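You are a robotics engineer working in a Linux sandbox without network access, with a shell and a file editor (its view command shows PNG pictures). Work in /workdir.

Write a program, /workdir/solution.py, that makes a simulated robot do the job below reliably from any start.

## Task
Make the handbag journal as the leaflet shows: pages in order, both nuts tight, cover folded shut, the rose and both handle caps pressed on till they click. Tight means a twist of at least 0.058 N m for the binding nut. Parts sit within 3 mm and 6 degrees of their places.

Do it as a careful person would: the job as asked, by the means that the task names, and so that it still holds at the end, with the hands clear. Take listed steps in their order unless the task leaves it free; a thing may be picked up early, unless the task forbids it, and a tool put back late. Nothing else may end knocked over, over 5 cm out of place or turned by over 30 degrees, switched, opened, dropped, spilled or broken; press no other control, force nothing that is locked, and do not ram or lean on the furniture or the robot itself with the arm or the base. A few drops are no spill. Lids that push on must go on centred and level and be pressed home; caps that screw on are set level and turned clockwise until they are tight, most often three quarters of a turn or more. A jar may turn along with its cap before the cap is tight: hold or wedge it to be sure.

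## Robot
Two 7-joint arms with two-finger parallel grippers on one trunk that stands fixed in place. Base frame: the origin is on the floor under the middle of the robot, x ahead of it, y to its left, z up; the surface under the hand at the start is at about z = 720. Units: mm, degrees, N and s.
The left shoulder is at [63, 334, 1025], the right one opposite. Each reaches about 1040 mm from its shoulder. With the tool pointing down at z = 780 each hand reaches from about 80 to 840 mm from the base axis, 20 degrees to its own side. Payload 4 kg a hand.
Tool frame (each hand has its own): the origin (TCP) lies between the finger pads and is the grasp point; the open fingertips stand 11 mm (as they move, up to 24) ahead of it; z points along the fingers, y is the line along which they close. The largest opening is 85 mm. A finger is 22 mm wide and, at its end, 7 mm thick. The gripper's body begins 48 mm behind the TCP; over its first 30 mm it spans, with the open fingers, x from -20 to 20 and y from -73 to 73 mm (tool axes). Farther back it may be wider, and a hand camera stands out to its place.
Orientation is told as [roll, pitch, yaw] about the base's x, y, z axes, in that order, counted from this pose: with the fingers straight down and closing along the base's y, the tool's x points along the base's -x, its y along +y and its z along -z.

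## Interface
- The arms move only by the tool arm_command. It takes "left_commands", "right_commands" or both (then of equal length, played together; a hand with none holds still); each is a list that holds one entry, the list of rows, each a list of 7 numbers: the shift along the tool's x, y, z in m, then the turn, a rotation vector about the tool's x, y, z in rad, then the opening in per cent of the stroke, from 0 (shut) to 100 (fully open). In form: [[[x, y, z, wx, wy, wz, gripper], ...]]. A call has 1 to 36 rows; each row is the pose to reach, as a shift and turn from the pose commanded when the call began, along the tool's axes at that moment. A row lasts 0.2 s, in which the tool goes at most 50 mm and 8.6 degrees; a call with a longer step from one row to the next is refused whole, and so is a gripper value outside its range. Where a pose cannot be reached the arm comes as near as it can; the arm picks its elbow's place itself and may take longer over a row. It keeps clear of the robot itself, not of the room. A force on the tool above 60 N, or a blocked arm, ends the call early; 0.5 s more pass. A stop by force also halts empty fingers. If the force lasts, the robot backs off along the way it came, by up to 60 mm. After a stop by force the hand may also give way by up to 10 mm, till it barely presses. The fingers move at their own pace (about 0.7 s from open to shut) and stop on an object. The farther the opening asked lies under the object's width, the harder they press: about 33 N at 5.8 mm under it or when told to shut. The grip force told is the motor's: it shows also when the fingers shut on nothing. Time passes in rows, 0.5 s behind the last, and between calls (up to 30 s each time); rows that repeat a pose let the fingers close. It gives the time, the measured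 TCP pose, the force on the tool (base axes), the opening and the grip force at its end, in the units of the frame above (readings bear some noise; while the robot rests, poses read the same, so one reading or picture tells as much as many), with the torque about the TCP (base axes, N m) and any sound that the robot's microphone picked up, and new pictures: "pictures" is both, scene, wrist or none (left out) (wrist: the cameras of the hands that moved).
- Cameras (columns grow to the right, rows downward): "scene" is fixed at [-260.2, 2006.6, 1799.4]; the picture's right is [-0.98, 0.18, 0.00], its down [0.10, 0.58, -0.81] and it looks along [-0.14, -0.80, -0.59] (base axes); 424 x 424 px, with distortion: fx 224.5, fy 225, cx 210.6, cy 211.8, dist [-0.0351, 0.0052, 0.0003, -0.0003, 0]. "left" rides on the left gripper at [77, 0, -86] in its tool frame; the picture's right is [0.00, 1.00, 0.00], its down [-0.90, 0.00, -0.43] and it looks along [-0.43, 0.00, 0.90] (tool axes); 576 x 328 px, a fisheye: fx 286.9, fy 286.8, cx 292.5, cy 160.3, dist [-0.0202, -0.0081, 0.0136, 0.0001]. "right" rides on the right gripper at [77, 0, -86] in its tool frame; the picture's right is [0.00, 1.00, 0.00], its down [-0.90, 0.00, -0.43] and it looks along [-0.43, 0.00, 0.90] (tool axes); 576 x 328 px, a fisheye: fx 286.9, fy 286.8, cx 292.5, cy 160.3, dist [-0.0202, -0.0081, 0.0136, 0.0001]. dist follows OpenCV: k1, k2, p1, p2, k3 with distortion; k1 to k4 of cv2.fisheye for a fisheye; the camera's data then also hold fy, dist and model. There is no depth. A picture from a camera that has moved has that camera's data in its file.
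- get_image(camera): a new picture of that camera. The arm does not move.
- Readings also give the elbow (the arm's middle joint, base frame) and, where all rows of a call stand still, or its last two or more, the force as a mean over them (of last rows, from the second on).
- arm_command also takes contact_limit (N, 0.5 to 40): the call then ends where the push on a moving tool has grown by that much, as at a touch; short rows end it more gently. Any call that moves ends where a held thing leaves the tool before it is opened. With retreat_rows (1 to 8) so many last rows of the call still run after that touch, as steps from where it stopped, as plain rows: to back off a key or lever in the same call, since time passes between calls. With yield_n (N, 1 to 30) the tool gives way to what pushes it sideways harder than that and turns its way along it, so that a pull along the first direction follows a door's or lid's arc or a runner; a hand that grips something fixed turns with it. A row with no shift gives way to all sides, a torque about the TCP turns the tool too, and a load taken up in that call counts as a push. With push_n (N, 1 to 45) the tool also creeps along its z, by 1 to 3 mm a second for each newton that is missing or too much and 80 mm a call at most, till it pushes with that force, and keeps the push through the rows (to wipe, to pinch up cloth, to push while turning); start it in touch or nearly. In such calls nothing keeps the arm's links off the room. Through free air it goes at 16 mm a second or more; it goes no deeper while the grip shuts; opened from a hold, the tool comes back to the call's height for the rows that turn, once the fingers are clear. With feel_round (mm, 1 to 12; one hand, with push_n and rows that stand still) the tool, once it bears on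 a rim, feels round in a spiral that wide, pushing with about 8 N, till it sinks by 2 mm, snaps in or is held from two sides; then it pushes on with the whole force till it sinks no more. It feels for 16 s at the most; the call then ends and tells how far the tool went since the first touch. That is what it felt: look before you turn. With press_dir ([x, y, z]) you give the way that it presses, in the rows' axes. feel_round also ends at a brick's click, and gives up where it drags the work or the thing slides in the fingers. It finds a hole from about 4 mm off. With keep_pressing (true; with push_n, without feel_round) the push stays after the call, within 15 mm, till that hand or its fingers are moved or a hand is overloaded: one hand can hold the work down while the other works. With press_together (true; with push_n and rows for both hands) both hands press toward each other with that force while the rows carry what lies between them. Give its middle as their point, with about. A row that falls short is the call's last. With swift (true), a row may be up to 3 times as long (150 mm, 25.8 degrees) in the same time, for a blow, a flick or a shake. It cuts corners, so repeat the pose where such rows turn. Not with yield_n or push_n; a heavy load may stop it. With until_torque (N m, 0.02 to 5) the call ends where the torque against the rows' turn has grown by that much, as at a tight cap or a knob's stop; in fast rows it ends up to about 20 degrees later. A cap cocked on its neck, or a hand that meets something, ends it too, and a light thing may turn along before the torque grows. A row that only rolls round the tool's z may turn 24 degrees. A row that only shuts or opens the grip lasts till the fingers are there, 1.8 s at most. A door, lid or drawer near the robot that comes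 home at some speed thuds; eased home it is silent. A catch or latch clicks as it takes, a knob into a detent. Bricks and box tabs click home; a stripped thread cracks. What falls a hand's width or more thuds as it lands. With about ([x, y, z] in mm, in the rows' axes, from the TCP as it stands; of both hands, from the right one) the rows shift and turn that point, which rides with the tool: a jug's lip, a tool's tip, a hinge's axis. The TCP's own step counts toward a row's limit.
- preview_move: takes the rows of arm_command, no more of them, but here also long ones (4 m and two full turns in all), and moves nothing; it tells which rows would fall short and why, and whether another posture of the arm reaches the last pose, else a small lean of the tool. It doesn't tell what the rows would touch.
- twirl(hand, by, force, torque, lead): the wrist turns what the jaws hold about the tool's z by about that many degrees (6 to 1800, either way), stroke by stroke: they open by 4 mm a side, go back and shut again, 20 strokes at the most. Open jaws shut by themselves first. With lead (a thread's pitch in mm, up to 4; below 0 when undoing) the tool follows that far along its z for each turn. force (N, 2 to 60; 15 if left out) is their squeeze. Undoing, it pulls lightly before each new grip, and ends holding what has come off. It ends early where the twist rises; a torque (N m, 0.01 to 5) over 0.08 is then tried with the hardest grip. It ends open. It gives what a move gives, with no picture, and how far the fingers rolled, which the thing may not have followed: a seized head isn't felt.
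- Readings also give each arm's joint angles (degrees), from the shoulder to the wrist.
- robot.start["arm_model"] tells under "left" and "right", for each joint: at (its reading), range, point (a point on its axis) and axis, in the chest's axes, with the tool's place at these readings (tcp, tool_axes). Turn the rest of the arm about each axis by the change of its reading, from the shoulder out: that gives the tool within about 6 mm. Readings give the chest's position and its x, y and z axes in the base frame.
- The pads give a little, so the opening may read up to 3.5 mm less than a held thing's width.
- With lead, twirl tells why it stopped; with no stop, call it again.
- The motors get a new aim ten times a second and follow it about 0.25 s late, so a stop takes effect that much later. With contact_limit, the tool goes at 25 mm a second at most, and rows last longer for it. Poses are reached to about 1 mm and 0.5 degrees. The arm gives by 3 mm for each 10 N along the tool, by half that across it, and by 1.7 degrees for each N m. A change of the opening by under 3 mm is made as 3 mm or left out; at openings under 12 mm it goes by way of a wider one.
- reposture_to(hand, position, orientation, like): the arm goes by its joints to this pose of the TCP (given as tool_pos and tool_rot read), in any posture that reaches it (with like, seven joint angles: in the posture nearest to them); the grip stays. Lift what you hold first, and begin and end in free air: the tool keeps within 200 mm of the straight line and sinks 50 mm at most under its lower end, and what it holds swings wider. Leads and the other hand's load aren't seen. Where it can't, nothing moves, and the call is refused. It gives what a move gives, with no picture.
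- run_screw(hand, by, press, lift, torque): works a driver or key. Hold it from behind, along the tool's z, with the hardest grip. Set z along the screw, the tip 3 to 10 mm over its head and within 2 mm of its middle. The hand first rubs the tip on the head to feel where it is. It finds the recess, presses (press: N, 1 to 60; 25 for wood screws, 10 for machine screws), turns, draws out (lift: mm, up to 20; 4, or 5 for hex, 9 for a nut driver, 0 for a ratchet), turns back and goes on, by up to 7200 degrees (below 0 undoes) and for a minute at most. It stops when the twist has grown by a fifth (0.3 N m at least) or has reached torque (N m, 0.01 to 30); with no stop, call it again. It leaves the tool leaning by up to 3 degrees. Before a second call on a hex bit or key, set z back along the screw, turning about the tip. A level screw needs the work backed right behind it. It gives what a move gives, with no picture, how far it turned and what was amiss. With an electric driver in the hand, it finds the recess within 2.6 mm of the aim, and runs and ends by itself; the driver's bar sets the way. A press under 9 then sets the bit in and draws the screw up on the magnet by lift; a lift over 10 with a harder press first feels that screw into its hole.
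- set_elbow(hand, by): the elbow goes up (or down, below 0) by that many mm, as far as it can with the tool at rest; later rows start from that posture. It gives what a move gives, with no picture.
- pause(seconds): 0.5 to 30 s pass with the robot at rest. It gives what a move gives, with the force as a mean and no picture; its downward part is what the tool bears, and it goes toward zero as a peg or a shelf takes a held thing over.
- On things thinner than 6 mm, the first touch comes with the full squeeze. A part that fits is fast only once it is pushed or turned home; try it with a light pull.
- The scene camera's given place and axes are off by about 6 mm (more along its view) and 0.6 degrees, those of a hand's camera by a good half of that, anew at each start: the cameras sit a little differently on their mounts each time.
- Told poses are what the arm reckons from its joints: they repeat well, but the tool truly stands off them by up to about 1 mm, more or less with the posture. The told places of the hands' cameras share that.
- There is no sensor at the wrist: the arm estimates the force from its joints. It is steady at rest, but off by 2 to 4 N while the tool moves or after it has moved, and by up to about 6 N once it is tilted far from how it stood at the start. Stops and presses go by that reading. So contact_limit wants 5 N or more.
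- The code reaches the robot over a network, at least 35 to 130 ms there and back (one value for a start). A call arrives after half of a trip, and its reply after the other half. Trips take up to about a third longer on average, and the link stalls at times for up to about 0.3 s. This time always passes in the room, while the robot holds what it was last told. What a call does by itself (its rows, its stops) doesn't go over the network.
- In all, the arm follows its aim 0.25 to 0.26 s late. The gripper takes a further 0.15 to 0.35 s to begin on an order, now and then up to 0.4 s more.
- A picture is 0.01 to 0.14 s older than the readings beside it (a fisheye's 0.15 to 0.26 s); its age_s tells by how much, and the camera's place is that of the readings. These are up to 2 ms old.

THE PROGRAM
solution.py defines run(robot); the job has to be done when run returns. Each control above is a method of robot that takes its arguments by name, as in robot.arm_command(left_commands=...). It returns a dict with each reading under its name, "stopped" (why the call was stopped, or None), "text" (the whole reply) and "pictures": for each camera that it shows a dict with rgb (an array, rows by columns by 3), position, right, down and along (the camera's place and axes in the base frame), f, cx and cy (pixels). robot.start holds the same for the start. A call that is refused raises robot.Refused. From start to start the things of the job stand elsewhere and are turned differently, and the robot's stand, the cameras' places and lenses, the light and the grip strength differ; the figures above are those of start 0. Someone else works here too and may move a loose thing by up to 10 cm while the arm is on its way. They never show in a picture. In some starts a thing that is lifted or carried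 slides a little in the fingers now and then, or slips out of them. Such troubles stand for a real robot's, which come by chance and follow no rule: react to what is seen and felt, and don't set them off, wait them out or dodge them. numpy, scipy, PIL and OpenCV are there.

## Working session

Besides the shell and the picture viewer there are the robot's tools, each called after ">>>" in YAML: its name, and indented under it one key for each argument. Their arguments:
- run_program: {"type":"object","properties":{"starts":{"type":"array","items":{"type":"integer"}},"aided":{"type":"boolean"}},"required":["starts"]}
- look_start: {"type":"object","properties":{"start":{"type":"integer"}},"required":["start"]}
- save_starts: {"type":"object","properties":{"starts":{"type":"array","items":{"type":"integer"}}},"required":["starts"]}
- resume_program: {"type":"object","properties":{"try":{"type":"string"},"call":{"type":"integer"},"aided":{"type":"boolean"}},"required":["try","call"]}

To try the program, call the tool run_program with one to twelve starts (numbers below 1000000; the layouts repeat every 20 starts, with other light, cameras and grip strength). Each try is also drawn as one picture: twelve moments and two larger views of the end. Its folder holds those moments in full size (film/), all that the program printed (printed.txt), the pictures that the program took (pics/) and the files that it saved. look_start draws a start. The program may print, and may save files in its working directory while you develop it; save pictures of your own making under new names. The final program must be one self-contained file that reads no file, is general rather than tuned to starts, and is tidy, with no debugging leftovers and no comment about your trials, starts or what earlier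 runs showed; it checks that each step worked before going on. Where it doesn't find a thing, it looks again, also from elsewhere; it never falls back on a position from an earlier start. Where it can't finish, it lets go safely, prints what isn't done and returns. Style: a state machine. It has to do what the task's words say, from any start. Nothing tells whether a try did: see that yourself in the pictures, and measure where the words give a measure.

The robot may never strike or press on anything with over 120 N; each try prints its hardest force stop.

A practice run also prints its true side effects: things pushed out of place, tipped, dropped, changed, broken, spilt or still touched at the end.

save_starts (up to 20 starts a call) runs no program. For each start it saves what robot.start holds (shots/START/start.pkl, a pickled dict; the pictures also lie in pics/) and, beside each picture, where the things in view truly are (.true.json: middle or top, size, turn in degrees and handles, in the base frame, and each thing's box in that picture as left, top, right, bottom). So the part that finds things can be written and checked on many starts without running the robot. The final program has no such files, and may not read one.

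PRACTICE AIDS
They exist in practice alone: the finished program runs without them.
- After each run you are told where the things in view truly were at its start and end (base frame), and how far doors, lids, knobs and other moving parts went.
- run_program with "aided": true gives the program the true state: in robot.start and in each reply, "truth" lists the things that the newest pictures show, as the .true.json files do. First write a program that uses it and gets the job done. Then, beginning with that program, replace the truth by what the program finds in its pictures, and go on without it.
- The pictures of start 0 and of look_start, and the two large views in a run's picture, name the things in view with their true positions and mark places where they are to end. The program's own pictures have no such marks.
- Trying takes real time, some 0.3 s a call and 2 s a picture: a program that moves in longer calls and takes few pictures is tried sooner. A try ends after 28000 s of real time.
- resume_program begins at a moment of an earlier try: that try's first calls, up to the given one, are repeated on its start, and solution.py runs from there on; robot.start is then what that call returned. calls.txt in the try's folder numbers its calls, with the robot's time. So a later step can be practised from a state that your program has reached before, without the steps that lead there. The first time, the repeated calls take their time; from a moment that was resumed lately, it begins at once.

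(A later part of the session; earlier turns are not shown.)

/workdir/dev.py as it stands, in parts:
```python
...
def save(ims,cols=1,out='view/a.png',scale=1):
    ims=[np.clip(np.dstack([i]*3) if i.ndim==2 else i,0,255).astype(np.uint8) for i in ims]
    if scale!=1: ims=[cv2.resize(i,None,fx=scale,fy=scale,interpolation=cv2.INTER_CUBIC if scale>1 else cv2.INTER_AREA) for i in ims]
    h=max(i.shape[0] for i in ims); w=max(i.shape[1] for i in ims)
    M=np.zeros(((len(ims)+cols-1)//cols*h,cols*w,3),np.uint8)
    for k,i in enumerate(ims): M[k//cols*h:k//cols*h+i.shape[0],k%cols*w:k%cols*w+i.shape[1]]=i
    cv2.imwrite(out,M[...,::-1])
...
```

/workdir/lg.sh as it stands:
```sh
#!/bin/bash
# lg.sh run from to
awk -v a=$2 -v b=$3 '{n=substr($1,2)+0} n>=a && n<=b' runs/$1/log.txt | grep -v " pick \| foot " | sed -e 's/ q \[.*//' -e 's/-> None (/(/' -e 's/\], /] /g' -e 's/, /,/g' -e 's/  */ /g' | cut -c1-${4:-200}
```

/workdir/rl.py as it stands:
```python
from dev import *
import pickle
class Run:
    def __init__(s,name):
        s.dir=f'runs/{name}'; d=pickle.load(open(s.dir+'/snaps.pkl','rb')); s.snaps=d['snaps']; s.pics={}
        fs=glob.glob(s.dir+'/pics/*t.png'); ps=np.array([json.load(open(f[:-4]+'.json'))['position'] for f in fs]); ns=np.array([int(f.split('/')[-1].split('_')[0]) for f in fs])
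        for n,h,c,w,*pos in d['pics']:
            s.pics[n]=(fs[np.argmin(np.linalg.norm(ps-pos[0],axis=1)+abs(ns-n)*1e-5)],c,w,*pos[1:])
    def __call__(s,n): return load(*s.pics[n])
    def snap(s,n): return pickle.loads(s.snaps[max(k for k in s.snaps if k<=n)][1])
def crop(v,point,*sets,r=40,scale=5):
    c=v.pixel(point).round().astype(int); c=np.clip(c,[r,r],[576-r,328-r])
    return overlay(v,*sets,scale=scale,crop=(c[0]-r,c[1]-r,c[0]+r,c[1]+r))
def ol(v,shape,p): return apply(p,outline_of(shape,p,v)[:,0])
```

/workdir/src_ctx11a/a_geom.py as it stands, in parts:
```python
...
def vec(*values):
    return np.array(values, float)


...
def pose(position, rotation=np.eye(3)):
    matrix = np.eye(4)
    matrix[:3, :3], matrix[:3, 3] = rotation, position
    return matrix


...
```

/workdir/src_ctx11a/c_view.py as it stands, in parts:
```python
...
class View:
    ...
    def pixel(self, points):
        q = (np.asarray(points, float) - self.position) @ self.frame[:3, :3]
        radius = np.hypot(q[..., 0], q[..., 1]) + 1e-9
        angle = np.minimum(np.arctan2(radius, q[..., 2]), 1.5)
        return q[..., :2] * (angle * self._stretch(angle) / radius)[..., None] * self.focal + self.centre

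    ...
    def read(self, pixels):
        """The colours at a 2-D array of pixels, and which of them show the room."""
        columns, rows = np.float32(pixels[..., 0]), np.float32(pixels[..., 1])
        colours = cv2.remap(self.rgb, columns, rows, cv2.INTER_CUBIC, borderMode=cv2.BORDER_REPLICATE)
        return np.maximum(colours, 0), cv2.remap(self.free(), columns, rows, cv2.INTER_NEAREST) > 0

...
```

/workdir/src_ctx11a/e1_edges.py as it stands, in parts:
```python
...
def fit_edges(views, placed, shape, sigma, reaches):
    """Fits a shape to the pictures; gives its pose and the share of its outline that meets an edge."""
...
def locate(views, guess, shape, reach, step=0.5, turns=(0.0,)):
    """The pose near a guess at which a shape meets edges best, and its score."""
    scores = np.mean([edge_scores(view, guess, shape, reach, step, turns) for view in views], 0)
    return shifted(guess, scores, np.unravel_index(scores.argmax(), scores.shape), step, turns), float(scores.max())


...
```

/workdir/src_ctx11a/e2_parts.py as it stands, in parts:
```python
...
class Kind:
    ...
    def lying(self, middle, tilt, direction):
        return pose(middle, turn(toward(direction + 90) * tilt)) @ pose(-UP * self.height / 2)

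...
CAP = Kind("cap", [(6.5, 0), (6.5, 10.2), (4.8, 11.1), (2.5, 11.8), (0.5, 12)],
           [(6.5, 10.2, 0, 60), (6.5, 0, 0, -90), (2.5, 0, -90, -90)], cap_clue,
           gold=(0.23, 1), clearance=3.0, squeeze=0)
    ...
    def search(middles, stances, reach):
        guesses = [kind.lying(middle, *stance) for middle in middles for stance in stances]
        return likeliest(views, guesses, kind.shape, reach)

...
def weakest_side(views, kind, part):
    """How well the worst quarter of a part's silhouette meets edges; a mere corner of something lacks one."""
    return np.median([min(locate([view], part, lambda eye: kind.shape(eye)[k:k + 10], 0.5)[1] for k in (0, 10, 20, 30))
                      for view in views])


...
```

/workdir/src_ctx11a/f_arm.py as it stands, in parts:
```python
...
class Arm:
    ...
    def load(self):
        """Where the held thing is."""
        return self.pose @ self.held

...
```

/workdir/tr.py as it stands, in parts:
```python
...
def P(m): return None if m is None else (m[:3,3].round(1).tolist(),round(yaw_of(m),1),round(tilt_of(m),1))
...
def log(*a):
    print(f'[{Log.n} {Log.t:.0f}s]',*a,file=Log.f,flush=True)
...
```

View /workdir/view/a.png

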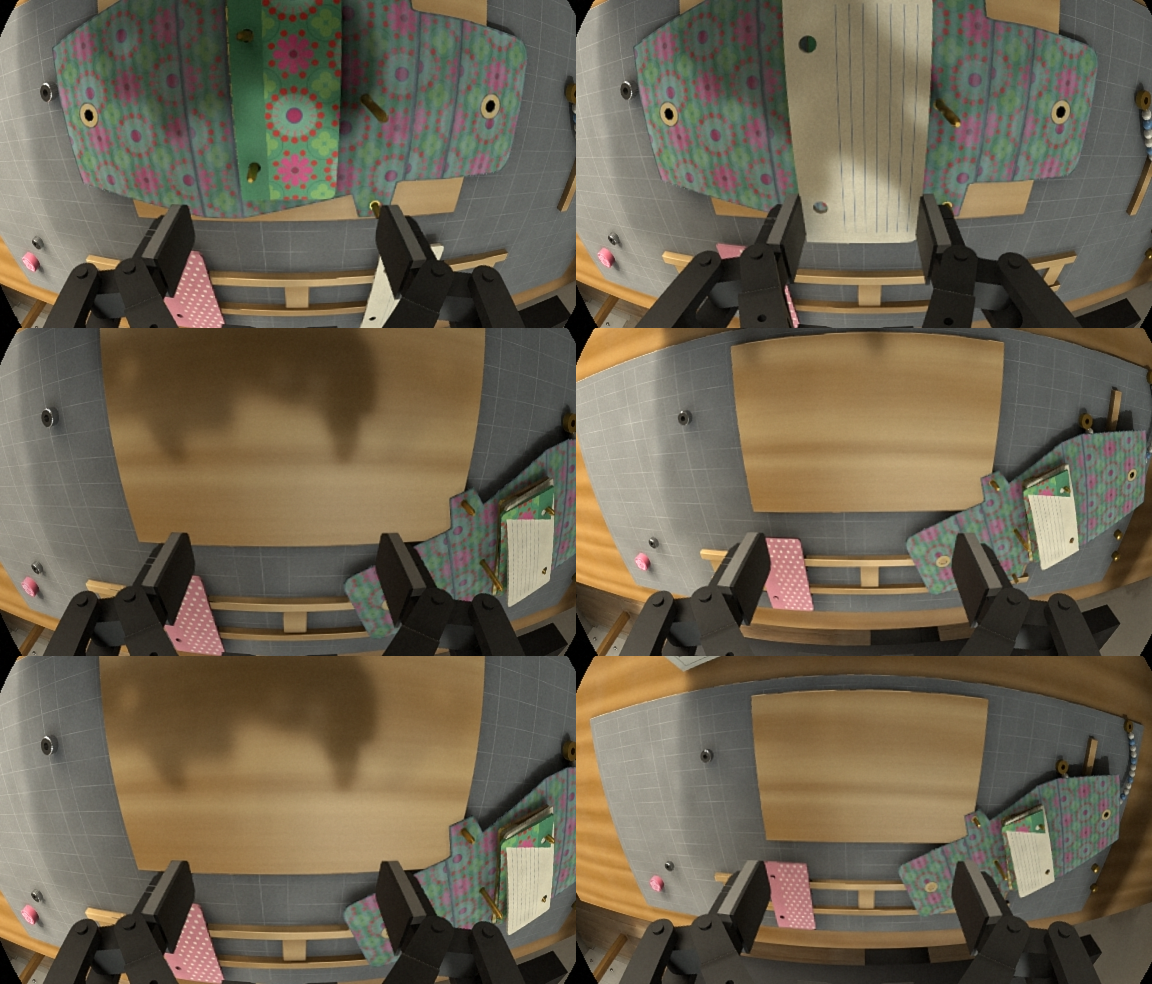

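```bash
cd /workdir; cat > solution.py <<'E'
def run(robot):
    def go(z, w, n=1):
        r = robot.arm_command(left_commands=[[[0, 0, z / 1000, 0, 0, 0, w / 85 * 100]] * n], pictures="wrist")
        print(r["time_s"], r["left_tool_pos"], r["left_width"], r["left_wrist_force"], r["text"].partition("heard")[2][:40],
              [(t["name"][:13], t["centre"], t["yaw"], t["tilt"]) for t in r["truth"] if t["name"] in ("journal cover", "board page")][:6])
    go(0, 63.2); go(-10, 63.2); go(-10, 63.2); go(-10, 63.2); go(0, 85); go(0, 85, 4)
E
./lg.sh 034_start231 425 470 200
```

```text
[425 966s] == PRESS_ROSE real 1894
[431 976s] fit_part ['V428','V431'] rose [376.1,250.58,732.0] -> [([377.9,250.5,726.2] 0.0,0.0),0.64]
[431 976s] weakest_side ['V428','V431'] -> 0.62
[434 986s] locate ['V434'] ([377.9,250.5,726.2] 180.0,0.0) -> [([377.9,250.5,726.2] 180.0,0.0),0.57]
[434 986s] fit_edges ['V434','V428','V431'] -> [([377.9,250.5,726.1] 180.0,0.0),0.95]
[436 989s] left touch ([377.9,250.5,765.5] -0.0,180.0) ([377.9,250.5,751.0] -0.0,180.0) -> False ([378.4,250.6,750.7] -0.1,179.7) w 39.6 F [-0.5,2.3,0.3]
[438 992s] left grip 0 ([377.9,250.7,752.9] -0.1,179.7) w 24.0 F [-1.3,4.0,0.0]
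[440 996s] ! arm_command heard: thud|stopped in row 7 (left hand): the held thing left the tool; the commanded pose is now the measured one
[440 996s] XX Trouble the left arm stopped: stopped in row 7 (left hand): the held thing left the tool; the commanded pose is now the measured one
[441 997s] ! arm_command heard: thud
[441 997s] left grip 6.0 ([442.4,107.0,823.6] 33.4,179.6) w 5.9 F [-0.2,1.3,-1.2]
[442 998s] == PRESS_ROSE real 1994
[444 1002s] leads rose V444 [(0.44,502,-16),(0.43,533,16),(0.4,566,-16),(0.37,537,-44),(-0.1,536,-13),(-0.12,499,42)]
[446 1005s] leads rose V446 [(0.44,502,-16),(0.43,533,16),(0.4,566,-16),(0.37,537,-44),(-0.1,536,-13),(-0.12,499,42)]
[447 1007s] leads rose V447 [(0.44,502,-16),(0.43,533,16),(0.4,566,-16),(0.37,537,-44),(-0.1,536,-13),(-0.12,499,42)]
[448 1010s] leads rose V448 [(0.44,502,-16),(0.43,533,16),(0.4,566,-16),(0.37,537,-44),(-0.1,536,-13),(-0.12,499,42)]
[449 1012s] leads rose V449 [(0.44,502,-16),(0.43,533,16),(0.4,566,-16),(0.37,537,-44),(-0.1,536,-13),(-0.12,499,42)]
[450 1015s] leads rose V450 [(0.44,502,-16),(0.43,533,16),(0.4,566,-16),(0.37,537,-44),(-0.1,536,-13),(-0.12,499,42)]
[452 1018s] leads rose V452 [(0.43,533,16),(0.4,566,-16),(0.37,537,-44),(-0.1,536,-13),(-0.12,499,42)]
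[455 1022s] leads rose V455 [(0.4,566,-16),(0.37,537,-44),(-0.1,536,-13),(-0.12,499,42)]
[458 1025s] leads rose V458 [(0.37,537,-44),(-0.1,536,-13),(-0.12,499,42)]
[461 1028s] leads rose V461 [(-0.1,536,-13),(-0.12,499,42)]
[461 1028s] XX Trouble no loose rose was found
[462 1029s] left grip 91.1 ([492.6,-55.9,796.6] 15.0,179.9) w 85.1 F [0.0,0.6,-1.7]
[463 1031s] == PRESS_ROSE real 2102
[464 1033s] leads rose V464 [(-0.1,536,-13),(-0.12,499,42)]
[465 1035s] leads rose V465 [(-0.1,536,-13),(-0.12,499,42)]
[466 1037s] leads rose V466 [(-0.1,536,-13),(-0.12,499,42)]
[467 1040s] leads rose V467 [(-0.1,536,-13),(-0.12,499,42)]
[468 1043s] leads rose V468 [(-0.1,536,-13),(-0.12,499,42)]
[468 1043s] XX Trouble no loose rose was found
[468 1043s] == PRESS_ROSE real 2144
[469 1045s] leads rose V469 [(-0.1,536,-13),(-0.12,499,42)]
[470 1047s] leads rose V470 [(-0.1,536,-13),(-0.12,499,42)]
```

>>> resume_program:
  try: "034_start224"
  call: 98
  aided: true

```text
start 224: the program ran to its end; ended at 197 s after 6 calls; force stops 0; side effects: none; picture: runs/035_start224/film.png
truly, at the start (base frame, mm): journal cover middle [554.0, 60.0, 753.0], turned -91.0 degrees; board page middle [389.0, 83.0, 735.0], turned -91.0 degrees; board page middle [387.0, -102.0, 735.0], turned -91.0 degrees; board page middle [392.0, 268.0, 735.0], turned -91.0 degrees; board page middle [388.0, -10.0, 735.0], turned -91.0 degrees; board page middle [390.0, 175.0, 735.0], turned -91.0 degrees; bead handle middle [561.0, -229.0, 736.0], turned -151.0 degrees; binding nut middle [425.0, 364.0, 730.0], turned 59.0 degrees; binding nut middle [577.0, 252.0, 730.0], turned 157.0 degrees; rose button middle [387.0, 410.0, 732.0], turned 40.0 degrees; handle cap middle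 [415.0, -282.0, 732.0], turned 89.0 degrees; handle cap middle [372.0, -302.0, 732.0], turned 54.0 degrees; journal cover front panel middle [555.0, 183.0, 735.0], turned to -0.0 degrees (shut 90.0, open 0.0); journal cover flap middle [552.0, -47.0, 735.0], turned to -0.0 degrees (shut 90.0, open 0.0); journal cover top strip middle [553.0, -5.0, 735.0], turned to -0.0 degrees (shut 90.0, open 0.0); handle rest middle [530.0, -235.0, 730.0], turned -91.0 degrees
truly, at the end (base frame, mm): journal cover middle [455.0, -98.0, 754.0], turned 114.0 degrees; board page middle [464.0, -116.0, 738.0], turned 111.0 degrees; board page middle [463.0, -115.0, 739.0], turned 111.0 degrees; board page middle [461.0, -116.0, 747.0], turned 116.0 degrees; board page middle [465.0, -119.0, 753.0], turned 114.0 degrees; board page middle [390.0, 175.0, 735.0], turned -91.0 degrees; bead handle middle [561.0, -229.0, 736.0], turned -151.0 degrees; binding nut middle [425.0, 364.0, 730.0], turned 59.0 degrees; binding nut middle [577.0, 252.0, 730.0], turned 157.0 degrees; rose button middle [387.0, 410.0, 732.0], turned 40.0 degrees; handle cap middle [415.0, -282.0, 732.0], turned 89.0 degrees; handle cap middle [372.0, -302.0, 732.0], turned 54.0 degrees; pressing block middle [554.0, 76.0, 730.0], turned -91.0 degrees; project board middle [484.0, 82.0, 723.0], turned -91.0 degrees; page rest middle [389.0, 79.0, 730.0], turned -91.0 degrees; journal cover flap middle [411.0, -1.0, 735.0], turned to 0.8 degrees (shut 90.0, open 0.0)
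truly, parts that move: journal cover front panel turns from 90 (shut) to 0 (open) degrees: -0 at the start, -0 to -0 on the way, -0 at the end; journal cover flap turns from 90 (shut) to 0 (open) degrees: -0 at the start, -0 to 0.8 on the way, 0.8 at the end; journal cover top strip turns from 90 (shut) to 0 (open) degrees: -0 at the start, -0 to -0 on the way, 0 at the end; journal cover spine turns from 90 (shut) to 0 (open) degrees: 0 at the start, 0 to 0 on the way, 0 at the end
192.0 [514.8, 81.7, 764.8] 63.2 [-0.3, -0.8, -1.5]  [('journal cover', [456.0, -98.0, 755.0], 114.0, 2), ('board page', [464.0, -116.0, 738.0], 111.0, 2), ('board page', [463.0, -115.0, 738.0], 111.0, 6), ('board page', [462.0, -116.0, 746.0], 116.0, 8), ('board page', [465.0, -118.0, 752.0], 115.0, 8), ('board page', [390.0, 175.0, 735.0], -91.0, 0)]
192.8 [514.5, 81.7, 774.8] 63.2 [1.0, -0.5, -0.4]  [('journal cover', [455.0, -98.0, 754.0], 114.0, 1), ('board page', [464.0, -116.0, 738.0], 111.0, 2), ('board page', [463.0, -115.0, 739.0], 111.0, 0), ('board page', [461.0, -116.0, 747.0], 116.0, 6), ('board page', [465.0, -119.0, 753.0], 114.0, 7), ('board page', [390.0, 175.0, 735.0], -91.0, 0)]
193.7 [514.3, 81.9, 784.9] 63.2 [0.2, -0.4, -0.5]  [('journal cover', [455.0, -98.0, 754.0], 114.0, 1), ('board page', [464.0, -116.0, 738.0], 111.0, 2), ('board page', [463.0, -115.0, 739.0], 111.0, 0), ('board page', [461.0, -116.0, 747.0], 116.0, 6), ('board page', [465.0, -119.0, 753.0], 114.0, 7), ('board page', [390.0, 175.0, 735.0], -91.0, 0)]
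194.5 [514.7, 81.7, 795.0] 63.2 [-0.5, -0.6, -1.2]  [('journal cover', [455.0, -98.0, 754.0], 114.0, 1), ('board page', [464.0, -116.0, 738.0], 111.0, 2), ('board page', [463.0, -115.0, 739.0], 111.0, 0), ('board page', [461.0, -116.0, 747.0], 116.0, 6), ('board page', [465.0, -119.0, 753.0], 114.0, 7), ('board page', [390.0, 175.0, 735.0], -91.0, 0)]
195.9 [514.6, 81.8, 794.9] 85.2 [-0.3, -0.6, -1.3]  [('journal cover', [455.0, -98.0, 754.0], 114.0, 1), ('board page', [464.0, -116.0, 738.0], 111.0, 2), ('board page', [463.0, -115.0, 739.0], 111.0, 0), ('board page', [461.0, -116.0, 747.0], 116.0, 6), ('board page', [465.0, -119.0, 753.0], 114.0, 7), ('board page', [390.0, 175.0, 735.0], -91.0, 0)]
197.4 [514.6, 81.8, 794.9] 85.2 [-0.2, -0.7, -1.4]  [('journal cover', [455.0, -98.0, 754.0], 114.0, 1), ('board page', [464.0, -116.0, 738.0], 111.0, 2), ('board page', [463.0, -115.0, 739.0], 111.0, 0), ('board page', [461.0, -116.0, 747.0], 116.0, 6), ('board page', [465.0, -119.0, 753.0], 114.0, 7), ('board page', [390.0, 175.0, 735.0], -91.0, 0)]
```

```bash
cd /workdir; cat > solution.py <<'E'
def run(robot):
    def go(z, w, n=1):
        r = robot.arm_command(left_commands=[[[0, 0, z / 1000, 0, 0, 0, w / 85 * 100]] * n], pictures="wrist")
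        print(r["time_s"], r["left_tool_pos"], r["left_width"], r["left_wrist_force"], r["text"].partition("heard")[2][:40],
              [(t["centre"], t["yaw"], t["tilt"]) for t in r["truth"] if t["name"] in ("journal cover", "board page")][:5])
    go(0, 52); go(0, 63.6); go(0, 63.6, 3)
E
python3 - <<'E'
from rl import *
r=Run('034_start231')
ns=[n for n in sorted(r.pics) if 440<n<462][:8]; print(ns)
save([r(n).rgb for n in ns],cols=2)
E
```

```text
[444, 446, 447, 448, 449, 450, 452, 455]
```

>>> resume_program:
  try: "034_start224"
  call: 97
  aided: true

```text
start 224: the program ran to its end; ended at 193 s after 3 calls; force stops 0; side effects: none; picture: runs/036_start224/film.png
truly, at the start (base frame, mm): journal cover middle [554.0, 60.0, 753.0], turned -91.0 degrees; board page middle [389.0, 83.0, 735.0], turned -91.0 degrees; board page middle [387.0, -102.0, 735.0], turned -91.0 degrees; board page middle [392.0, 268.0, 735.0], turned -91.0 degrees; board page middle [388.0, -10.0, 735.0], turned -91.0 degrees; board page middle [390.0, 175.0, 735.0], turned -91.0 degrees; bead handle middle [561.0, -229.0, 736.0], turned -151.0 degrees; binding nut middle [425.0, 364.0, 730.0], turned 59.0 degrees; binding nut middle [577.0, 252.0, 730.0], turned 157.0 degrees; rose button middle [387.0, 410.0, 732.0], turned 40.0 degrees; handle cap middle [415.0, -282.0, 732.0], turned 89.0 degrees; handle cap middle [372.0, -302.0, 732.0], turned 54.0 degrees; journal cover front panel middle [555.0, 183.0, 735.0], turned to -0.0 degrees (shut 90.0, open 0.0); journal cover flap middle [552.0, -47.0, 735.0], turned to -0.0 degrees (shut 90.0, open 0.0); journal cover top strip middle [553.0, -5.0, 735.0], turned to -0.0 degrees (shut 90.0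, open 0.0); handle rest middle [530.0, -235.0, 730.0], turned -91.0 degrees
truly, at the end (base frame, mm): journal cover middle [554.0, 60.0, 753.0], turned -91.0 degrees; board page middle [555.0, 81.0, 746.0], turned -91.0 degrees; board page middle [390.0, 175.0, 735.0], turned -91.0 degrees; bead handle middle [561.0, -229.0, 736.0], turned -151.0 degrees; binding nut middle [425.0, 364.0, 730.0], turned 59.0 degrees; binding nut middle [577.0, 252.0, 730.0], turned 157.0 degrees; rose button middle [387.0, 410.0, 732.0], turned 40.0 degrees; handle cap middle [415.0, -282.0, 732.0], turned 89.0 degrees; handle cap middle [372.0, -302.0, 732.0], turned 54.0 degrees; project board middle [484.0, 82.0, 723.0], turned -91.0 degrees; pressing block middle [554.0, 76.0, 730.0], turned -91.0 degrees; journal cover spine middle [555.0, 124.0, 735.0], turned to 0.0 degrees (shut 90.0, open 0.0); journal cover top strip middle [553.0, -5.0, 735.0], turned to 0.0 degrees (shut 90.0, open 0.0); journal cover front panel middle [556.0, 183.0, 735.0], turned to -0.0 degrees (shut 90.0, open 0.0); page rest middle [389.0, 79.0, 730.0], turned -91.0 degrees; journal cover flap middle [553.0, -47.0, 735.0], turned to -0.0 degrees (shut 90.0, open 0.0)
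truly, parts that move: journal cover front panel turns from 90 (shut) to 0 (open) degrees: -0 at the start, -0 to -0 on the way, -0 at the end; journal cover flap turns from 90 (shut) to 0 (open) degrees: -0 at the start, -0 to -0 on the way, -0 at the end; journal cover top strip turns from 90 (shut) to 0 (open) degrees: -0 at the start, -0 to -0 on the way, 0 at the end; journal cover spine turns from 90 (shut) to 0 (open) degrees: 0 at the start, 0 to 0 on the way, 0 at the end
190.6 [514.9, 81.7, 765.2] 53.6 [-0.3, -0.7, -0.7]  [([554.0, 60.0, 753.0], -91.0, 0), ([554.0, 81.0, 737.0], -91.0, 0), ([555.0, 81.0, 740.0], -91.0, 0), ([554.0, 80.0, 743.0], -91.0, 0), ([555.0, 81.0, 749.0], -91.0, 0)]
191.9 [515.0, 81.8, 765.2] 63.2 [-0.2, -1.0, -0.5]  [([554.0, 60.0, 753.0], -91.0, 0), ([555.0, 81.0, 737.0], -91.0, 0), ([555.0, 81.0, 740.0], -91.0, 0), ([554.0, 80.0, 743.0], -91.0, 0), ([555.0, 81.0, 746.0], -91.0, 0)]
193.1 [515.0, 81.7, 765.2] 63.2 [-0.2, -0.9, -0.6]  [([554.0, 60.0, 753.0], -91.0, 0), ([555.0, 81.0, 737.0], -91.0, 0), ([555.0, 81.0, 740.0], -91.0, 0), ([554.0, 80.0, 743.0], -91.0, 0), ([555.0, 81.0, 746.0], -91.0, 0)]
```

View /workdir/view/a.png

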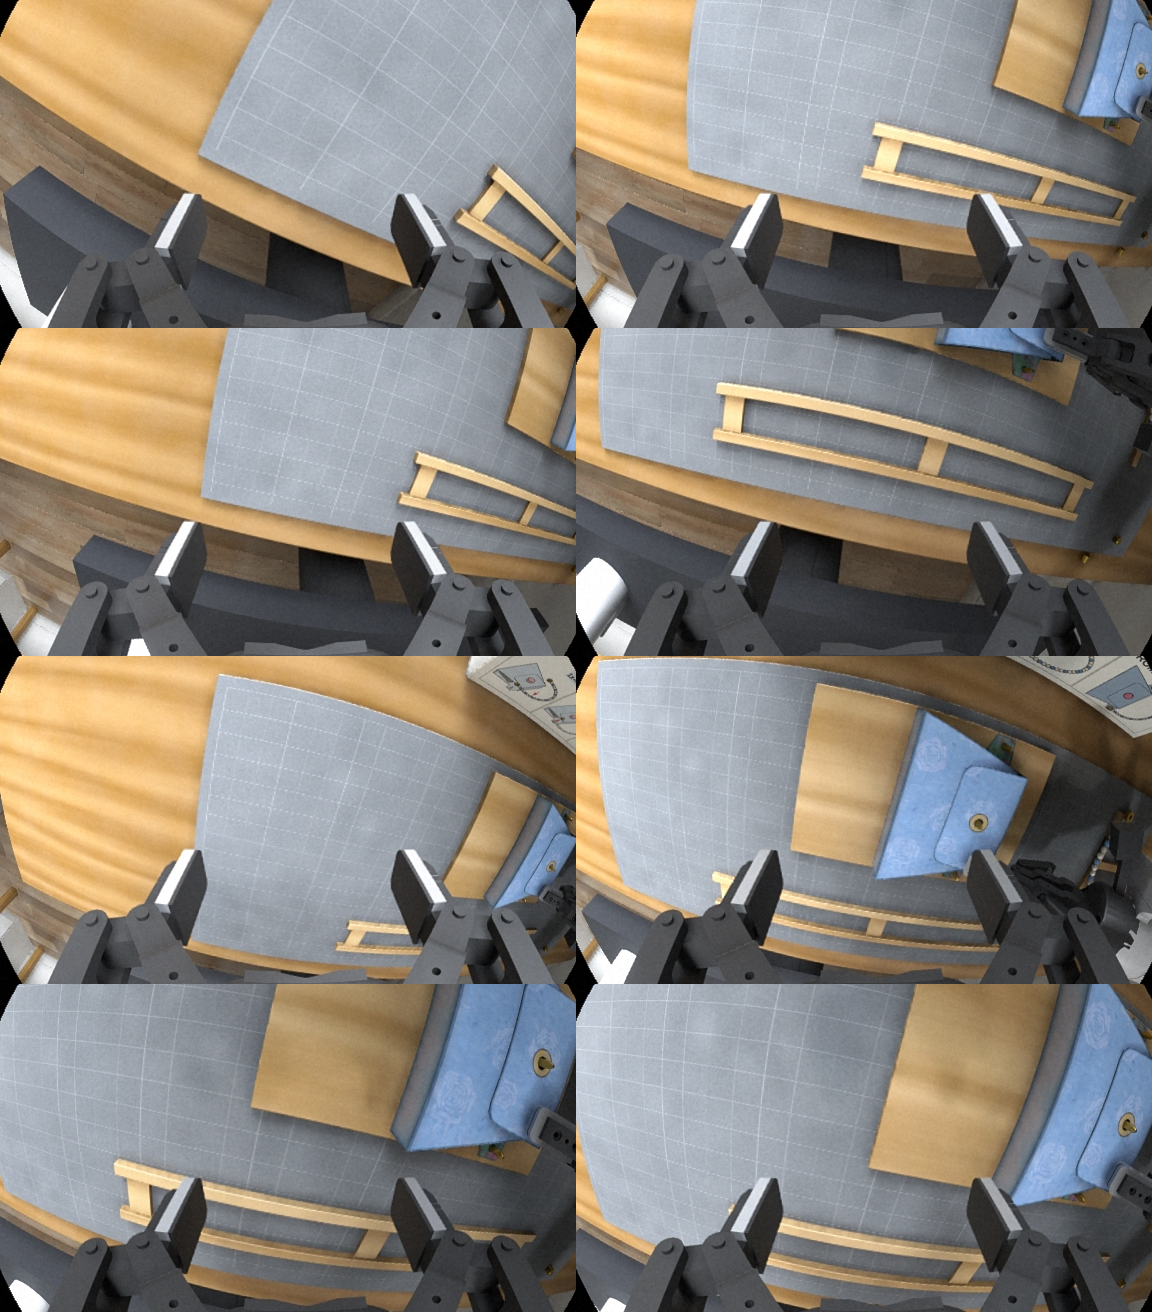

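```bash
cd /workdir; cat > t_drops.py <<'E'
import glob,re
for d in sorted(glob.glob('runs/02[6]*')+glob.glob('runs/03[234]*')):
    try: L=open(d+'/log.txt').read().split('\n')
    except: continue
    for i,l in enumerate(L):
        if 'XX' in l and 'left the tool' in l:
            st=[x for x in L[:i] if '== ' in x][-1].split()[3]
            pick=[x for x in L[:i] if ' grip ' in x][-1]; g=[x for x in L[i:] if ' grip ' in x][0]
            p=lambda x: re.search(r'None \(\[(.*?)\]',x)[1]
            t=lambda x: int(x.split()[1][:-2])
            nxt=[x for x in L[i:] if 'weakest' in x and float(x.split()[-1])>0.2]
            f=''
            if st in('SET_NUTS','PRESS_ROSE','PRESS_CAPS','MAKE_ROOM') and nxt:
                k=L.index(nxt[0]); f=re.search(r'-> \[\((.*?)\)',L[k-1])[1]+' after %ds'%(t(nxt[0])-t(l))
            print(d[-3:],st,'pick',p(pick),'| stop',p(g),'dt',t(l)-t(pick),'thud'*('thud' in L[i-1]),'|',f)
E
python3 t_drops.py; ./lg.sh 034_start236 143 215 170 | grep -v "leads"
```

```text
t21 STACK_PAGES pick 398.2, 194.0, 752.4 | stop 397.7, 194.2, 799.8 dt 2  | 
t21 SET_NUTS pick 525.2, 475.0, 751.9 | stop 524.7, 474.6, 800.7 dt 1  | 
[143 269s] fit_cover V143 ([602.6,44.3,735.8] 92.0,0.0) -> ([602.3,44.2,735.8] 91.9,0.0)
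[143 269s] nut_on_post V143 -> 18.25
[143 269s] == SET_NUTS real 252
[153 292s] fit_part ['V150','V153'] nut [657.32,-58.4,732.0] -> [([653.2,-68.6,730.2] -8.5,70.1),0.24]
[159 307s] fit_part ['V150','V153','V156','V159'] nut [657.32,-58.4,732.0] -> [([663.8,-52.3,735.3] 0.2,67.1),0.26]
[159 307s] weakest_side ['V150','V153','V156','V159'] -> 0.02
[165 323s] fit_part ['V162','V165'] nut [661.18,-219.79,732.0] -> [([657.1,-220.0,740.5] 25.8,89.3),0.34]
[171 336s] fit_part ['V162','V165','V168','V171'] nut [661.18,-219.79,732.0] -> [([657.7,-219.4,741.9] 22.5,73.5),0.28]
[171 336s] weakest_side ['V162','V165','V168','V171'] -> 0.22
[177 352s] fit_part ['V174','V177'] nut [600.96,-221.63,732.0] -> [([595.9,-223.4,733.9] 138.3,89.0),0.33]
[183 364s] fit_part ['V180','V183'] nut [633.18,-242.47,732.0] -> [([623.7,-246.7,738.7] -0.3,89.2),0.29]
[189 379s] fit_part ['V180','V183','V186','V189'] nut [633.18,-242.47,732.0] -> [([624.1,-237.5,741.1] 26.2,66.8),0.27]
[189 379s] weakest_side ['V180','V183','V186','V189'] -> 0.3
[192 390s] locate ['V192'] ([624.1,-237.5,741.1] 26.2,66.8) -> [([624.9,-238.5,741.1] 26.2,66.8),0.17]
[192 390s] XX Trouble the nut is not where it was
[193 391s] left grip 35.9 ([622.0,-236.5,794.3] -32.0,160.1) w 36.0 F [0.7,1.8,-0.6]
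[194 393s] == SET_NUTS real 353
[199 402s] fit_part ['V196','V199'] nut [630.28,-236.19,732.0] -> [([627.3,-246.2,737.8] -7.5,77.3),0.33]
[205 418s] fit_part ['V196','V199','V202','V205'] nut [630.28,-236.19,732.0] -> [([624.3,-239.2,737.9] 29.6,72.8),0.3]
[205 418s] weakest_side ['V196','V199','V202','V205'] -> 0.24
[208 428s] locate ['V208'] ([624.3,-239.2,737.9] 29.6,72.8) -> [([625.3,-239.2,737.9] 29.6,72.8),0.16]
[208 428s] XX Trouble the nut is not where it was
[209 429s] left grip 36.4 ([622.0,-238.5,791.6] -30.6,160.0) w 36.5 F [2.0,1.8,-1.4]
[210 430s] == SET_NUTS real 380
[215 440s] fit_part ['V212','V215'] nut [626.27,-241.5,732.0] -> [([625.1,-237.4,740.5] 48.5,85.0),0.35]Traceback (most recent call last):
  File "/workdir/t_drops.py", line 8, in <module>
    pick=[x for x in L[:i] if ' grip ' in x][-1]; g=[x for x in L[i:] if ' grip ' in x][0]
                                                    ~~~~~~~~~~~~~~~~~~~~~~~~~~~~~~~~~~~^^^
IndexError: list index out of range
```

```bash
cd /workdir; sed -i "s#glob.glob('runs/02\[6\]\*')+##" t_drops.py; python3 t_drops.py; ./lg.sh 034_start236 119 146 200 | grep "leads\|fit_part\|weakest"; grep "leads" runs/034_start236/log.txt | sed -n 3,9p | cut -c1-170; grep -c "(3[45][0-9], 3[456][0-9])" runs/034_start236/log.txt;  grep "fit_part.*nut \[3[456]" -A1 runs/034_start236/log.txt | cut -c1-170
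```

```text
200 STACK_PAGES pick 393.6, -39.6, 752.3 | stop 393.7, -39.6, 810.5 dt 1  | 
203 STACK_PAGES pick 297.0, 118.1, 752.2 | stop 365.3, 116.2, 810.0 dt 2  | 
207 PRESS_CAPS pick 242.8, -133.6, 746.5 | stop 314.1, -125.8, 807.4 dt 3  | 
211 PRESS_CAPS pick 315.0, -393.2, 751.1 | stop 372.5, -401.2, 759.7 dt 12  | 
231 PRESS_ROSE pick 377.9, 250.7, 752.9 | stop 442.4, 107.0, 823.6 dt 4 thud | 
234 STACK_PAGES pick 375.5, 238.7, 752.4 | stop 375.1, 238.3, 810.7 dt 1  | 
234 STACK_PAGES pick 373.8, 237.1, 752.5 | stop 541.9, 150.1, 810.1 dt 4  | 
234 SET_NUTS pick 541.0, 425.1, 751.4 | stop 540.2, 425.1, 800.8 dt 1  | [540.4, 424.5, 726.2], 0.0, 0.0 after 11s
234 LAY_HANDLE pick 624.8, -80.6, 754.6 | stop 625.6, -80.6, 835.5 dt 1  | 
234 LAY_HANDLE pick 640.6, -79.7, 755.3 | stop 641.0, -79.0, 831.4 dt 2  | 
238 STACK_PAGES pick 439.6, 29.9, 752.1 | stop 599.7, 24.3, 779.5 dt 7  | 
[121 226s] leads nut V121 [(0.83,356,351),(0.74,444,253),(0.61,420,100),(0.61,462,100),(0.58,442,227),(0.49,400,411)]
[122 229s] leads nut V122 [(1.32,591,283),(0.83,356,351),(0.74,444,253),(0.73,526,175),(0.61,420,100),(0.61,462,100)]
[127 238s] fit_part ['V124','V127'] nut [592.42,284.3,732.0] -> [([592.2,284.4,726.2] 0.0,0.0),0.57]
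[127 238s] weakest_side ['V124','V127'] -> 0.51
[145 274s] leads nut V145 [(0.83,356,351),(0.74,444,253),(0.73,526,175),(0.72,444,227),(0.61,420,100),(0.61,462,100)]
[146 277s] leads nut V146 [(0.83,356,351),(0.74,444,253),(0.73,526,175),(0.72,444,227),(0.64,663,180),(0.61,420,100)]
[145 274s]    leads nut V145 [(0.83, 356, 351), (0.74, 444, 253), (0.73, 526, 175), (0.72, 444, 227), (0.61, 420, 100), (0.61, 462, 100)]
[146 277s]    leads nut V146 [(0.83, 356, 351), (0.74, 444, 253), (0.73, 526, 175), (0.72, 444, 227), (0.64, 663, 180), (0.61, 420, 100)]
[147 280s]    leads nut V147 [(0.9, 473, -130), (0.83, 356, 351), (0.75, 430, -114), (0.74, 444, 253), (0.73, 326, 92), (0.73, 526, 175)]
[148 283s]    leads nut V148 [(1.02, 658, -59), (0.9, 657, -75), (0.9, 473, -130), (0.83, 356, 351), (0.75, 430, -114), (0.74, 444, 253)]
[159 307s]    leads nut V150 [(1.04, 648, -223), (0.9, 657, -75), (0.9, 473, -130), (0.87, 601, -224), (0.85, 662, -215), (0.83, 356, 351)]
[171 336s]    leads nut V162 [(0.98, 599, -221), (0.96, 661, -219), (0.93, 633, -240), (0.9, 657, -75), (0.9, 473, -130), (0.83, 356, 351)]
[177 352s]    leads nut V174 [(1.01, 630, -239), (0.96, 661, -219), (0.9, 657, -75), (0.9, 473, -130), (0.83, 356, 351), (0.82, 647, -217)]
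0
```

```bash
cd /workdir; ./lg.sh 034_start238 491 640 170 | grep -v "grip\|leads" | head -60;  ./lg.sh 034_start238 491 512 170 | grep "leads"
```

```text
[491 1126s] == PRESS_CAPS real 2253
[503 1156s] fit_part ['V500','V503'] cap [513.32,-369.69,732.0] -> [([513.9,-363.5,725.9] -3.9,87.5),0.34]
[509 1172s] fit_part ['V500','V503','V506','V509'] cap [513.32,-369.69,732.0] -> [([513.5,-368.8,721.1] 0.0,0.0),0.26]
[509 1172s] weakest_side ['V500','V503','V506','V509'] -> 0.12
[509 1172s] XX Trouble no loose cap was found
[511 1180s] == PRESS_CAPS real 2291
[522 1208s] fit_part ['V519','V522'] cap [513.65,-369.82,732.0] -> [([514.1,-369.8,723.9] 0.0,0.0),0.29]
[528 1223s] fit_part ['V519','V522','V525','V528'] cap [513.65,-369.82,732.0] -> [([507.1,-367.1,725.7] -10.1,66.9),0.3]
[528 1223s] weakest_side ['V519','V522','V525','V528'] -> 0.08
[528 1223s] XX Trouble no loose cap was found
[530 1230s] == PRESS_CAPS real 2326
[541 1255s] fit_part ['V538','V541'] cap [512.98,-369.67,732.0] -> [([513.5,-368.7,720.7] 0.0,0.0),0.3]
[547 1270s] fit_part ['V538','V541','V544','V547'] cap [512.98,-369.67,732.0] -> [([513.2,-368.4,719.5] 0.0,0.0),0.31]
[547 1270s] weakest_side ['V538','V541','V544','V547'] -> 0.22
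[547 1270s] XX Trouble no loose cap was found
[549 1278s] == PRESS_CAPS real 2360
[560 1304s] fit_part ['V557','V560'] cap [513.52,-369.76,732.0] -> [([513.9,-368.3,720.6] 0.0,0.0),0.32]
[566 1319s] fit_part ['V557','V560','V563','V566'] cap [513.52,-369.76,732.0] -> [([513.3,-368.3,719.0] 0.0,0.0),0.31]
[566 1319s] weakest_side ['V557','V560','V563','V566'] -> 0.24
[569 1331s] locate ['V569'] ([513.3,-368.3,719.0] -90.0,0.0) -> [([513.5,-370.3,719.0] -90.0,0.0),0.23]
[569 1331s] XX Trouble the cap is not where it was
[571 1333s] == PRESS_CAPS real 2397
[576 1342s] fit_part ['V573','V576'] cap [512.73,-368.79,732.0] -> [([513.7,-369.8,718.5] 0.0,0.0),0.32]
[582 1360s] fit_part ['V573','V576','V579','V582'] cap [512.73,-368.79,732.0] -> [([513.3,-368.9,719.1] 0.0,0.0),0.3]
[582 1360s] weakest_side ['V573','V576','V579','V582'] -> 0.22
[589 1382s] XX Trouble no loose cap was found
[589 1382s] == PRESS_CAPS real 2433
[600 1409s] fit_part ['V597','V600'] cap [513.98,-370.14,732.0] -> [([513.5,-368.7,721.2] 0.0,0.0),0.31]
[606 1425s] fit_part ['V597','V600','V603','V606'] cap [513.98,-370.14,732.0] -> [([512.9,-368.5,719.2] 0.0,0.0),0.3]
[606 1425s] weakest_side ['V597','V600','V603','V606'] -> 0.23
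[606 1425s] XX Trouble no loose cap was found
[608 1432s] == PRESS_CAPS real 2470
[619 1458s] fit_part ['V616','V619'] cap [513.21,-370.49,732.0] -> [([514.1,-363.5,726.2] -1.9,91.0),0.35]
[625 1475s] fit_part ['V616','V619','V622','V625'] cap [513.21,-370.49,732.0] -> [([514.0,-368.7,721.2] 0.0,0.0),0.28]
[625 1475s] weakest_side ['V616','V619','V622','V625'] -> 0.16
[625 1475s] XX Trouble no loose cap was found
[627 1483s] == PRESS_CAPS real 2505
[638 1509s] fit_part ['V635','V638'] cap [514.24,-370.62,732.0] -> [([512.9,-369.7,722.9] -4.2,14.8),0.33]
[493 1132s] leads cap V493 [(0.82,515,-366)]
[494 1135s] leads cap V494 [(0.82,515,-366)]
[495 1138s] leads cap V495 [(0.82,515,-366)]
[496 1140s] leads cap V496 [(0.82,515,-366)]
[497 1143s] leads cap V497 [(0.82,515,-366)]
[498 1145s] leads cap V498 [(0.82,515,-366)]
[509 1172s] leads cap V500 [(0.79,513,-369)]
[512 1182s] leads cap V512 [(0.76,513,-367)]
```

```bash
cd /workdir; python3 - <<'E'
from rl import *
r=Run('034_start238'); ims=[]
for n in (500,503,506,509,538,541,544,547):
    v=r(n); print(n,v.position.round(),P(v.hand)); ims.append(crop(v,vec(513,-369,726.5),r=26,scale=5))
r=Run('034_start236')
ns=[n for n in sorted(r.pics) if n>119 and 20<r(n).pixel(vec(350,351,727))[0]<556 and 20<r(n).pixel(vec(350,351,727))[1]<300 and r(n).position[1]>200][:4]; print(ns)
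ims+=[crop(r(n),vec(350,351,727),r=26,scale=5) for n in ns]
save(ims,cols=4)
E
grep -h "handle cap" shots/18/*.true.json | head -0; python3 - <<'E'
import json,glob
for s in (11,18,16):
  for f in glob.glob(f'/workdir/shots/{s}/pics/*.true.json'):
    d=json.load(open(f)); d=d if isinstance(d,list) else d.get('things',d)
    for t in d:
        if ('cap' in t['name'] or 'nut' in t['name']) and t['tilt']>5: print(s,{k:t[k] for k in ('name','centre','size','yaw','tilt')})
E
```

```text
500 [ 542. -357.  886.] ([470.5, -378.0, 795.9], 15.2, 180.0)
503 [ 534. -438.  881.] ([512.5, -365.5, 790.9], -74.7, 179.68)
506 [ 555. -271.  875.] ([527.0, -340.1, 785.0], 66.3, 179.9)
509 [ 546. -471.  875.] ([523.4, -400.0, 784.9], -73.8, 179.9)
538 [ 540. -360.  886.] ([467.6, -380.7, 796.3], 15.0, 179.68)
541 [ 532. -437.  881.] ([510.9, -365.7, 791.3], -74.9, 179.9)
544 [ 414. -407.  876.] ([483.5, -380.0, 786.2], -160.1, 179.7)
547 [ 614. -404.  875.] ([542.9, -379.6, 785.8], -20.2, 179.78)
[121, 127, 145, 223]
11 {'name': 'handle cap', 'centre': [314.0, -392.0, 726.0], 'size': [13.0, 13.0, 12.0], 'yaw': -94.0, 'tilt': 87}
11 {'name': 'handle cap', 'centre': [314.0, -392.0, 726.0], 'size': [13.0, 13.0, 12.0], 'yaw': -94.0, 'tilt': 87}
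11 {'name': 'handle cap', 'centre': [314.0, -392.0, 726.0], 'size': [13.0, 13.0, 12.0], 'yaw': -94.0, 'tilt': 87}
18 {'name': 'handle cap', 'centre': [513.0, -370.0, 726.0], 'size': [13.0, 13.0, 12.0], 'yaw': -175.0, 'tilt': 87}
18 {'name': 'handle cap', 'centre': [513.0, -370.0, 726.0], 'size': [13.0, 13.0, 12.0], 'yaw': -175.0, 'tilt': 87}
18 {'name': 'handle cap', 'centre': [513.0, -370.0, 726.0], 'size': [13.0, 13.0, 12.0], 'yaw': -175.0, 'tilt': 87}
16 {'name': 'binding nut', 'centre': [350.0, 351.0, 727.0], 'size': [14.0, 14.0, 8.0], 'yaw': 85.0, 'tilt': 41}
16 {'name': 'binding nut', 'centre': [350.0, 351.0, 727.0], 'size': [14.0, 14.0, 8.0], 'yaw': 85.0, 'tilt': 41}
16 {'name': 'binding nut', 'centre': [350.0, 351.0, 727.0], 'size': [14.0, 14.0, 8.0], 'yaw': 85.0, 'tilt': 41}grep: shots/18/*.true.json: No such file or directory
```

View /workdir/view/a.png

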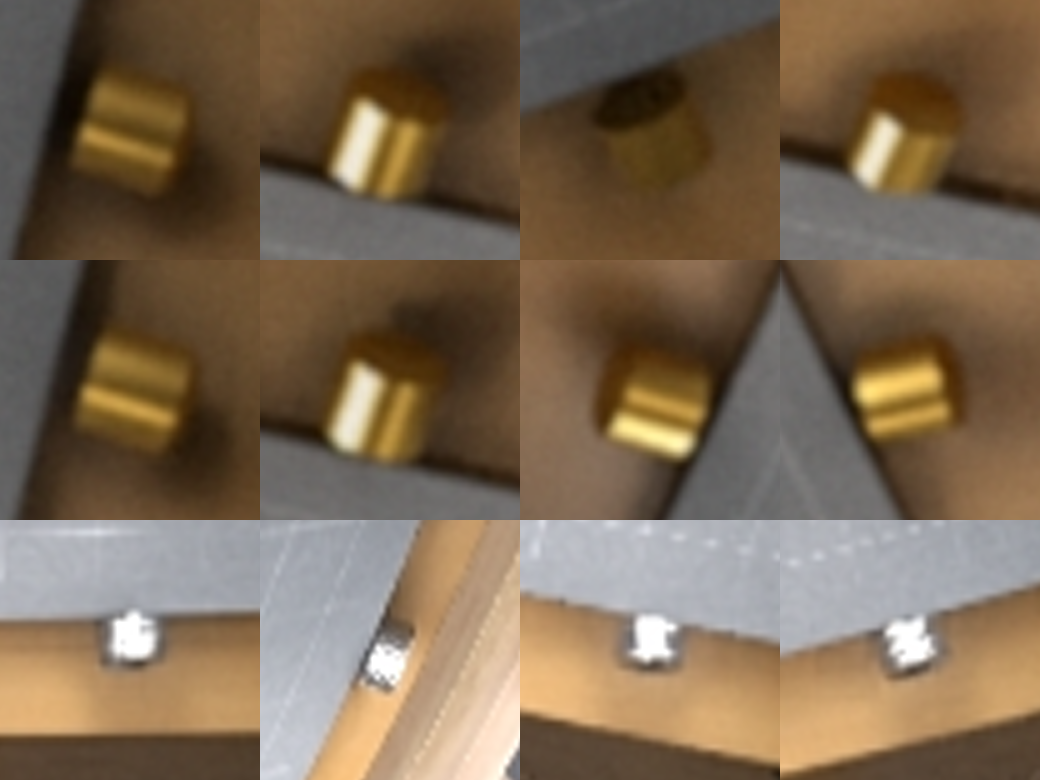

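```bash
cd /workdir; cat > t_cap238.py <<'E'
from rl import *
r=Run('034_start238')
true=CAP.lying(vec(513.6,-369.5,726.3),88,-94)
up=pose((513.4,-368.7,720))
def rep(vs):
    out=[]
    for g in (true,up):
        p,_=locate(vs,g,CAP.shape,2)
        p,_=fit_edges(vs,p,CAP.shape,(5,5,3,*[0 if g is up else 5]*3),(1.2,.8))
        out.append((P(p),round(locate(vs,p,CAP.shape,.5)[1],2),[round(locate([v],p,CAP.shape,.5)[1],2) for v in vs],round(float(weakest_side(vs,CAP,p)),2)))
    return out
for ns in ((500,503,506,509),(538,541,544,547),(557,560,563,566),(616,619,622,625)):
    vs=[r(n) for n in ns]
    for k in (2,4):
        print(ns[:k]); [print('  ',o) for o in rep(vs[:k])]
E
python3 t_cap238.py; sed -n 1,75p src/c_view.py
```

```text
(500, 503)
   (([514.0, -363.5, 725.99], -3.93, 87.81), 0.33, [0.39, 0.27], 0.24)
   (([513.23, -368.74, 720.86], 0.0, 0.0), 0.28, [0.32, 0.3], 0.23)
(500, 503, 506, 509)
   (([513.97, -363.56, 726.01], -3.93, 87.99), 0.32, [0.4, 0.28, 0.29, 0.34], 0.23)
   (([513.45, -368.75, 721.11], 0.0, 0.0), 0.26, [0.32, 0.3, 0.22, 0.28], 0.12)
(538, 541)
   (([514.01, -363.52, 725.86], -3.33, 88.63), 0.32, [0.39, 0.27], 0.25)
   (([513.52, -368.63, 720.52], 0.0, 0.0), 0.3, [0.35, 0.31], 0.25)
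(538, 541, 544, 547)
   (([514.09, -363.72, 726.27], -2.85, 88.07), 0.33, [0.37, 0.27, 0.42, 0.3], 0.3)
   (([513.09, -368.54, 719.48], 0.0, 0.0), 0.31, [0.36, 0.27, 0.36, 0.32], 0.2)
(557, 560)
   (([514.08, -363.52, 726.36], -2.56, 88.55), 0.32, [0.34, 0.29], 0.26)
   (([513.67, -368.23, 719.85], 0.0, 0.0), 0.31, [0.37, 0.33], 0.29)
(557, 560, 563, 566)
   (([514.09, -363.74, 726.21], -1.43, 87.18), 0.34, [0.37, 0.29, 0.41, 0.34], 0.3)
   (([513.31, -368.33, 719.05], 0.0, 0.0), 0.31, [0.37, 0.3, 0.35, 0.35], 0.24)
(616, 619)
   (([514.07, -363.48, 726.18], -2.55, 90.87), 0.34, [0.36, 0.33], 0.26)
   (([513.43, -368.28, 719.49], 0.0, 0.0), 0.27, [0.3, 0.35], 0.25)
(616, 619, 622, 625)
   (([514.06, -363.53, 725.99], -2.64, 89.61), 0.33, [0.35, 0.33, 0.35, 0.33], 0.29)
   (([513.59, -368.74, 721.01], 0.0, 0.0), 0.28, [0.32, 0.36, 0.25, 0.27], 0.19)
# ---------------------------------------------------------------- pictures

CAMERA_MOUNT = pose((77, 0, -86), turn((0, -25.5, 0)) @ turn(UP * 90))


class View:
    """One picture of a hand camera, with its fisheye model and the hand's pose and opening.

    The correction is the mount's error: a shift and a turn in the camera's axes,
    and the focal length's error in per cent.
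    """

    def __init__(self, picture, hand, width, correction):
        self.picture, self.hand, self.width = picture, hand, width
        self.rgb = np.asarray(picture["rgb"], np.float32)
        self.centre = vec(picture["cx"], picture["cy"])
        self.dist = np.asarray(picture["dist"], float)
        self.correct(correction)

    def correct(self, correction):
        self.frame = self.hand @ CAMERA_MOUNT @ pose(correction[:3], turn(correction[3:6]))
        self.position = self.frame[:3, 3]
        self.focal = vec(self.picture["f"], self.picture["fy"]) * (1 + correction[6] / 100)

    def _stretch(self, angle):
        return np.polyval([*self.dist[::-1], 1.0], angle * angle)

    def pixel(self, points):
        q = (np.asarray(points, float) - self.position) @ self.frame[:3, :3]
        radius = np.hypot(q[..., 0], q[..., 1]) + 1e-9
        angle = np.minimum(np.arctan2(radius, q[..., 2]), 1.5)
        return q[..., :2] * (angle * self._stretch(angle) / radius)[..., None] * self.focal + self.centre

    def ray(self, pixels):
        m = (np.asarray(pixels, float) - self.centre) / self.focal
        radius = np.linalg.norm(m, axis=-1) + 1e-9
        angle = radius
        for _ in range(5):
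            angle = radius / self._stretch(angle)
        q = np.concatenate([m * (np.sin(angle) / radius)[..., None], np.cos(angle)[..., None]], -1)
        return q @ self.frame[:3, :3].T

    def on_plane(self, pixels, point, normal=UP):
        rays = self.ray(pixels)
        return self.position + rays * (np.dot(point - self.position, normal) / (rays @ normal))[..., None]

    def free(self):
        """The pixels that neither the hand's own fingers nor the lens's rim cover."""
        if not hasattr(self, "_free"):
            rows, columns = self.rgb.shape[:2]
            mask = np.zeros((rows, columns), np.uint8)
            cv2.circle(mask, tuple(int(c) for c in self.centre), 305, 1, -1)
            mask[:2], mask[-8:], mask[:, :2], mask[:, -2:] = 0, 0, 0, 0
            half, tip = self.width / 2, finger_reach(self.width)
            for side in (1, -1):
                pad = [(x, side * y, z) for x in (-13, 13) for y, z in
                       ((half - 1.5, tip + 2), (half + 10, tip + 2), (half + 20, tip - 20),
                        (half - 1.5, tip - 42))]
                link = [(x, side * y, z) for x in (-18, 18) for y, z in
                        ((half + 2, tip - 32), (half + 32, tip - 30), (72, -62), (8, -62))]
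                for corners in (pad, link):
                    hull = cv2.convexHull(self.pixel(apply(self.hand, corners)).round().astype(np.int32))
                    cv2.fillConvexPoly(mask, hull, 0)
            self._free = mask
        return self._free

    def overhead(self, z, step, reach=1.1):
        """The level plane at a height as the picture shows it: its points, colours and what is in sight."""
        radius = step * round(reach * (self.position[2] - z) / step)
        grid = plane_grid(-radius, radius, -radius, radius, step, z) + self.position * [1, 1, 0]
        return (grid, *self.sample(grid))

    def read(self, pixels):
        """The colours at a 2-D array of pixels, and which of them show the room."""
        columns, rows = np.float32(pixels[..., 0]), np.float32(pixels[..., 1])
```

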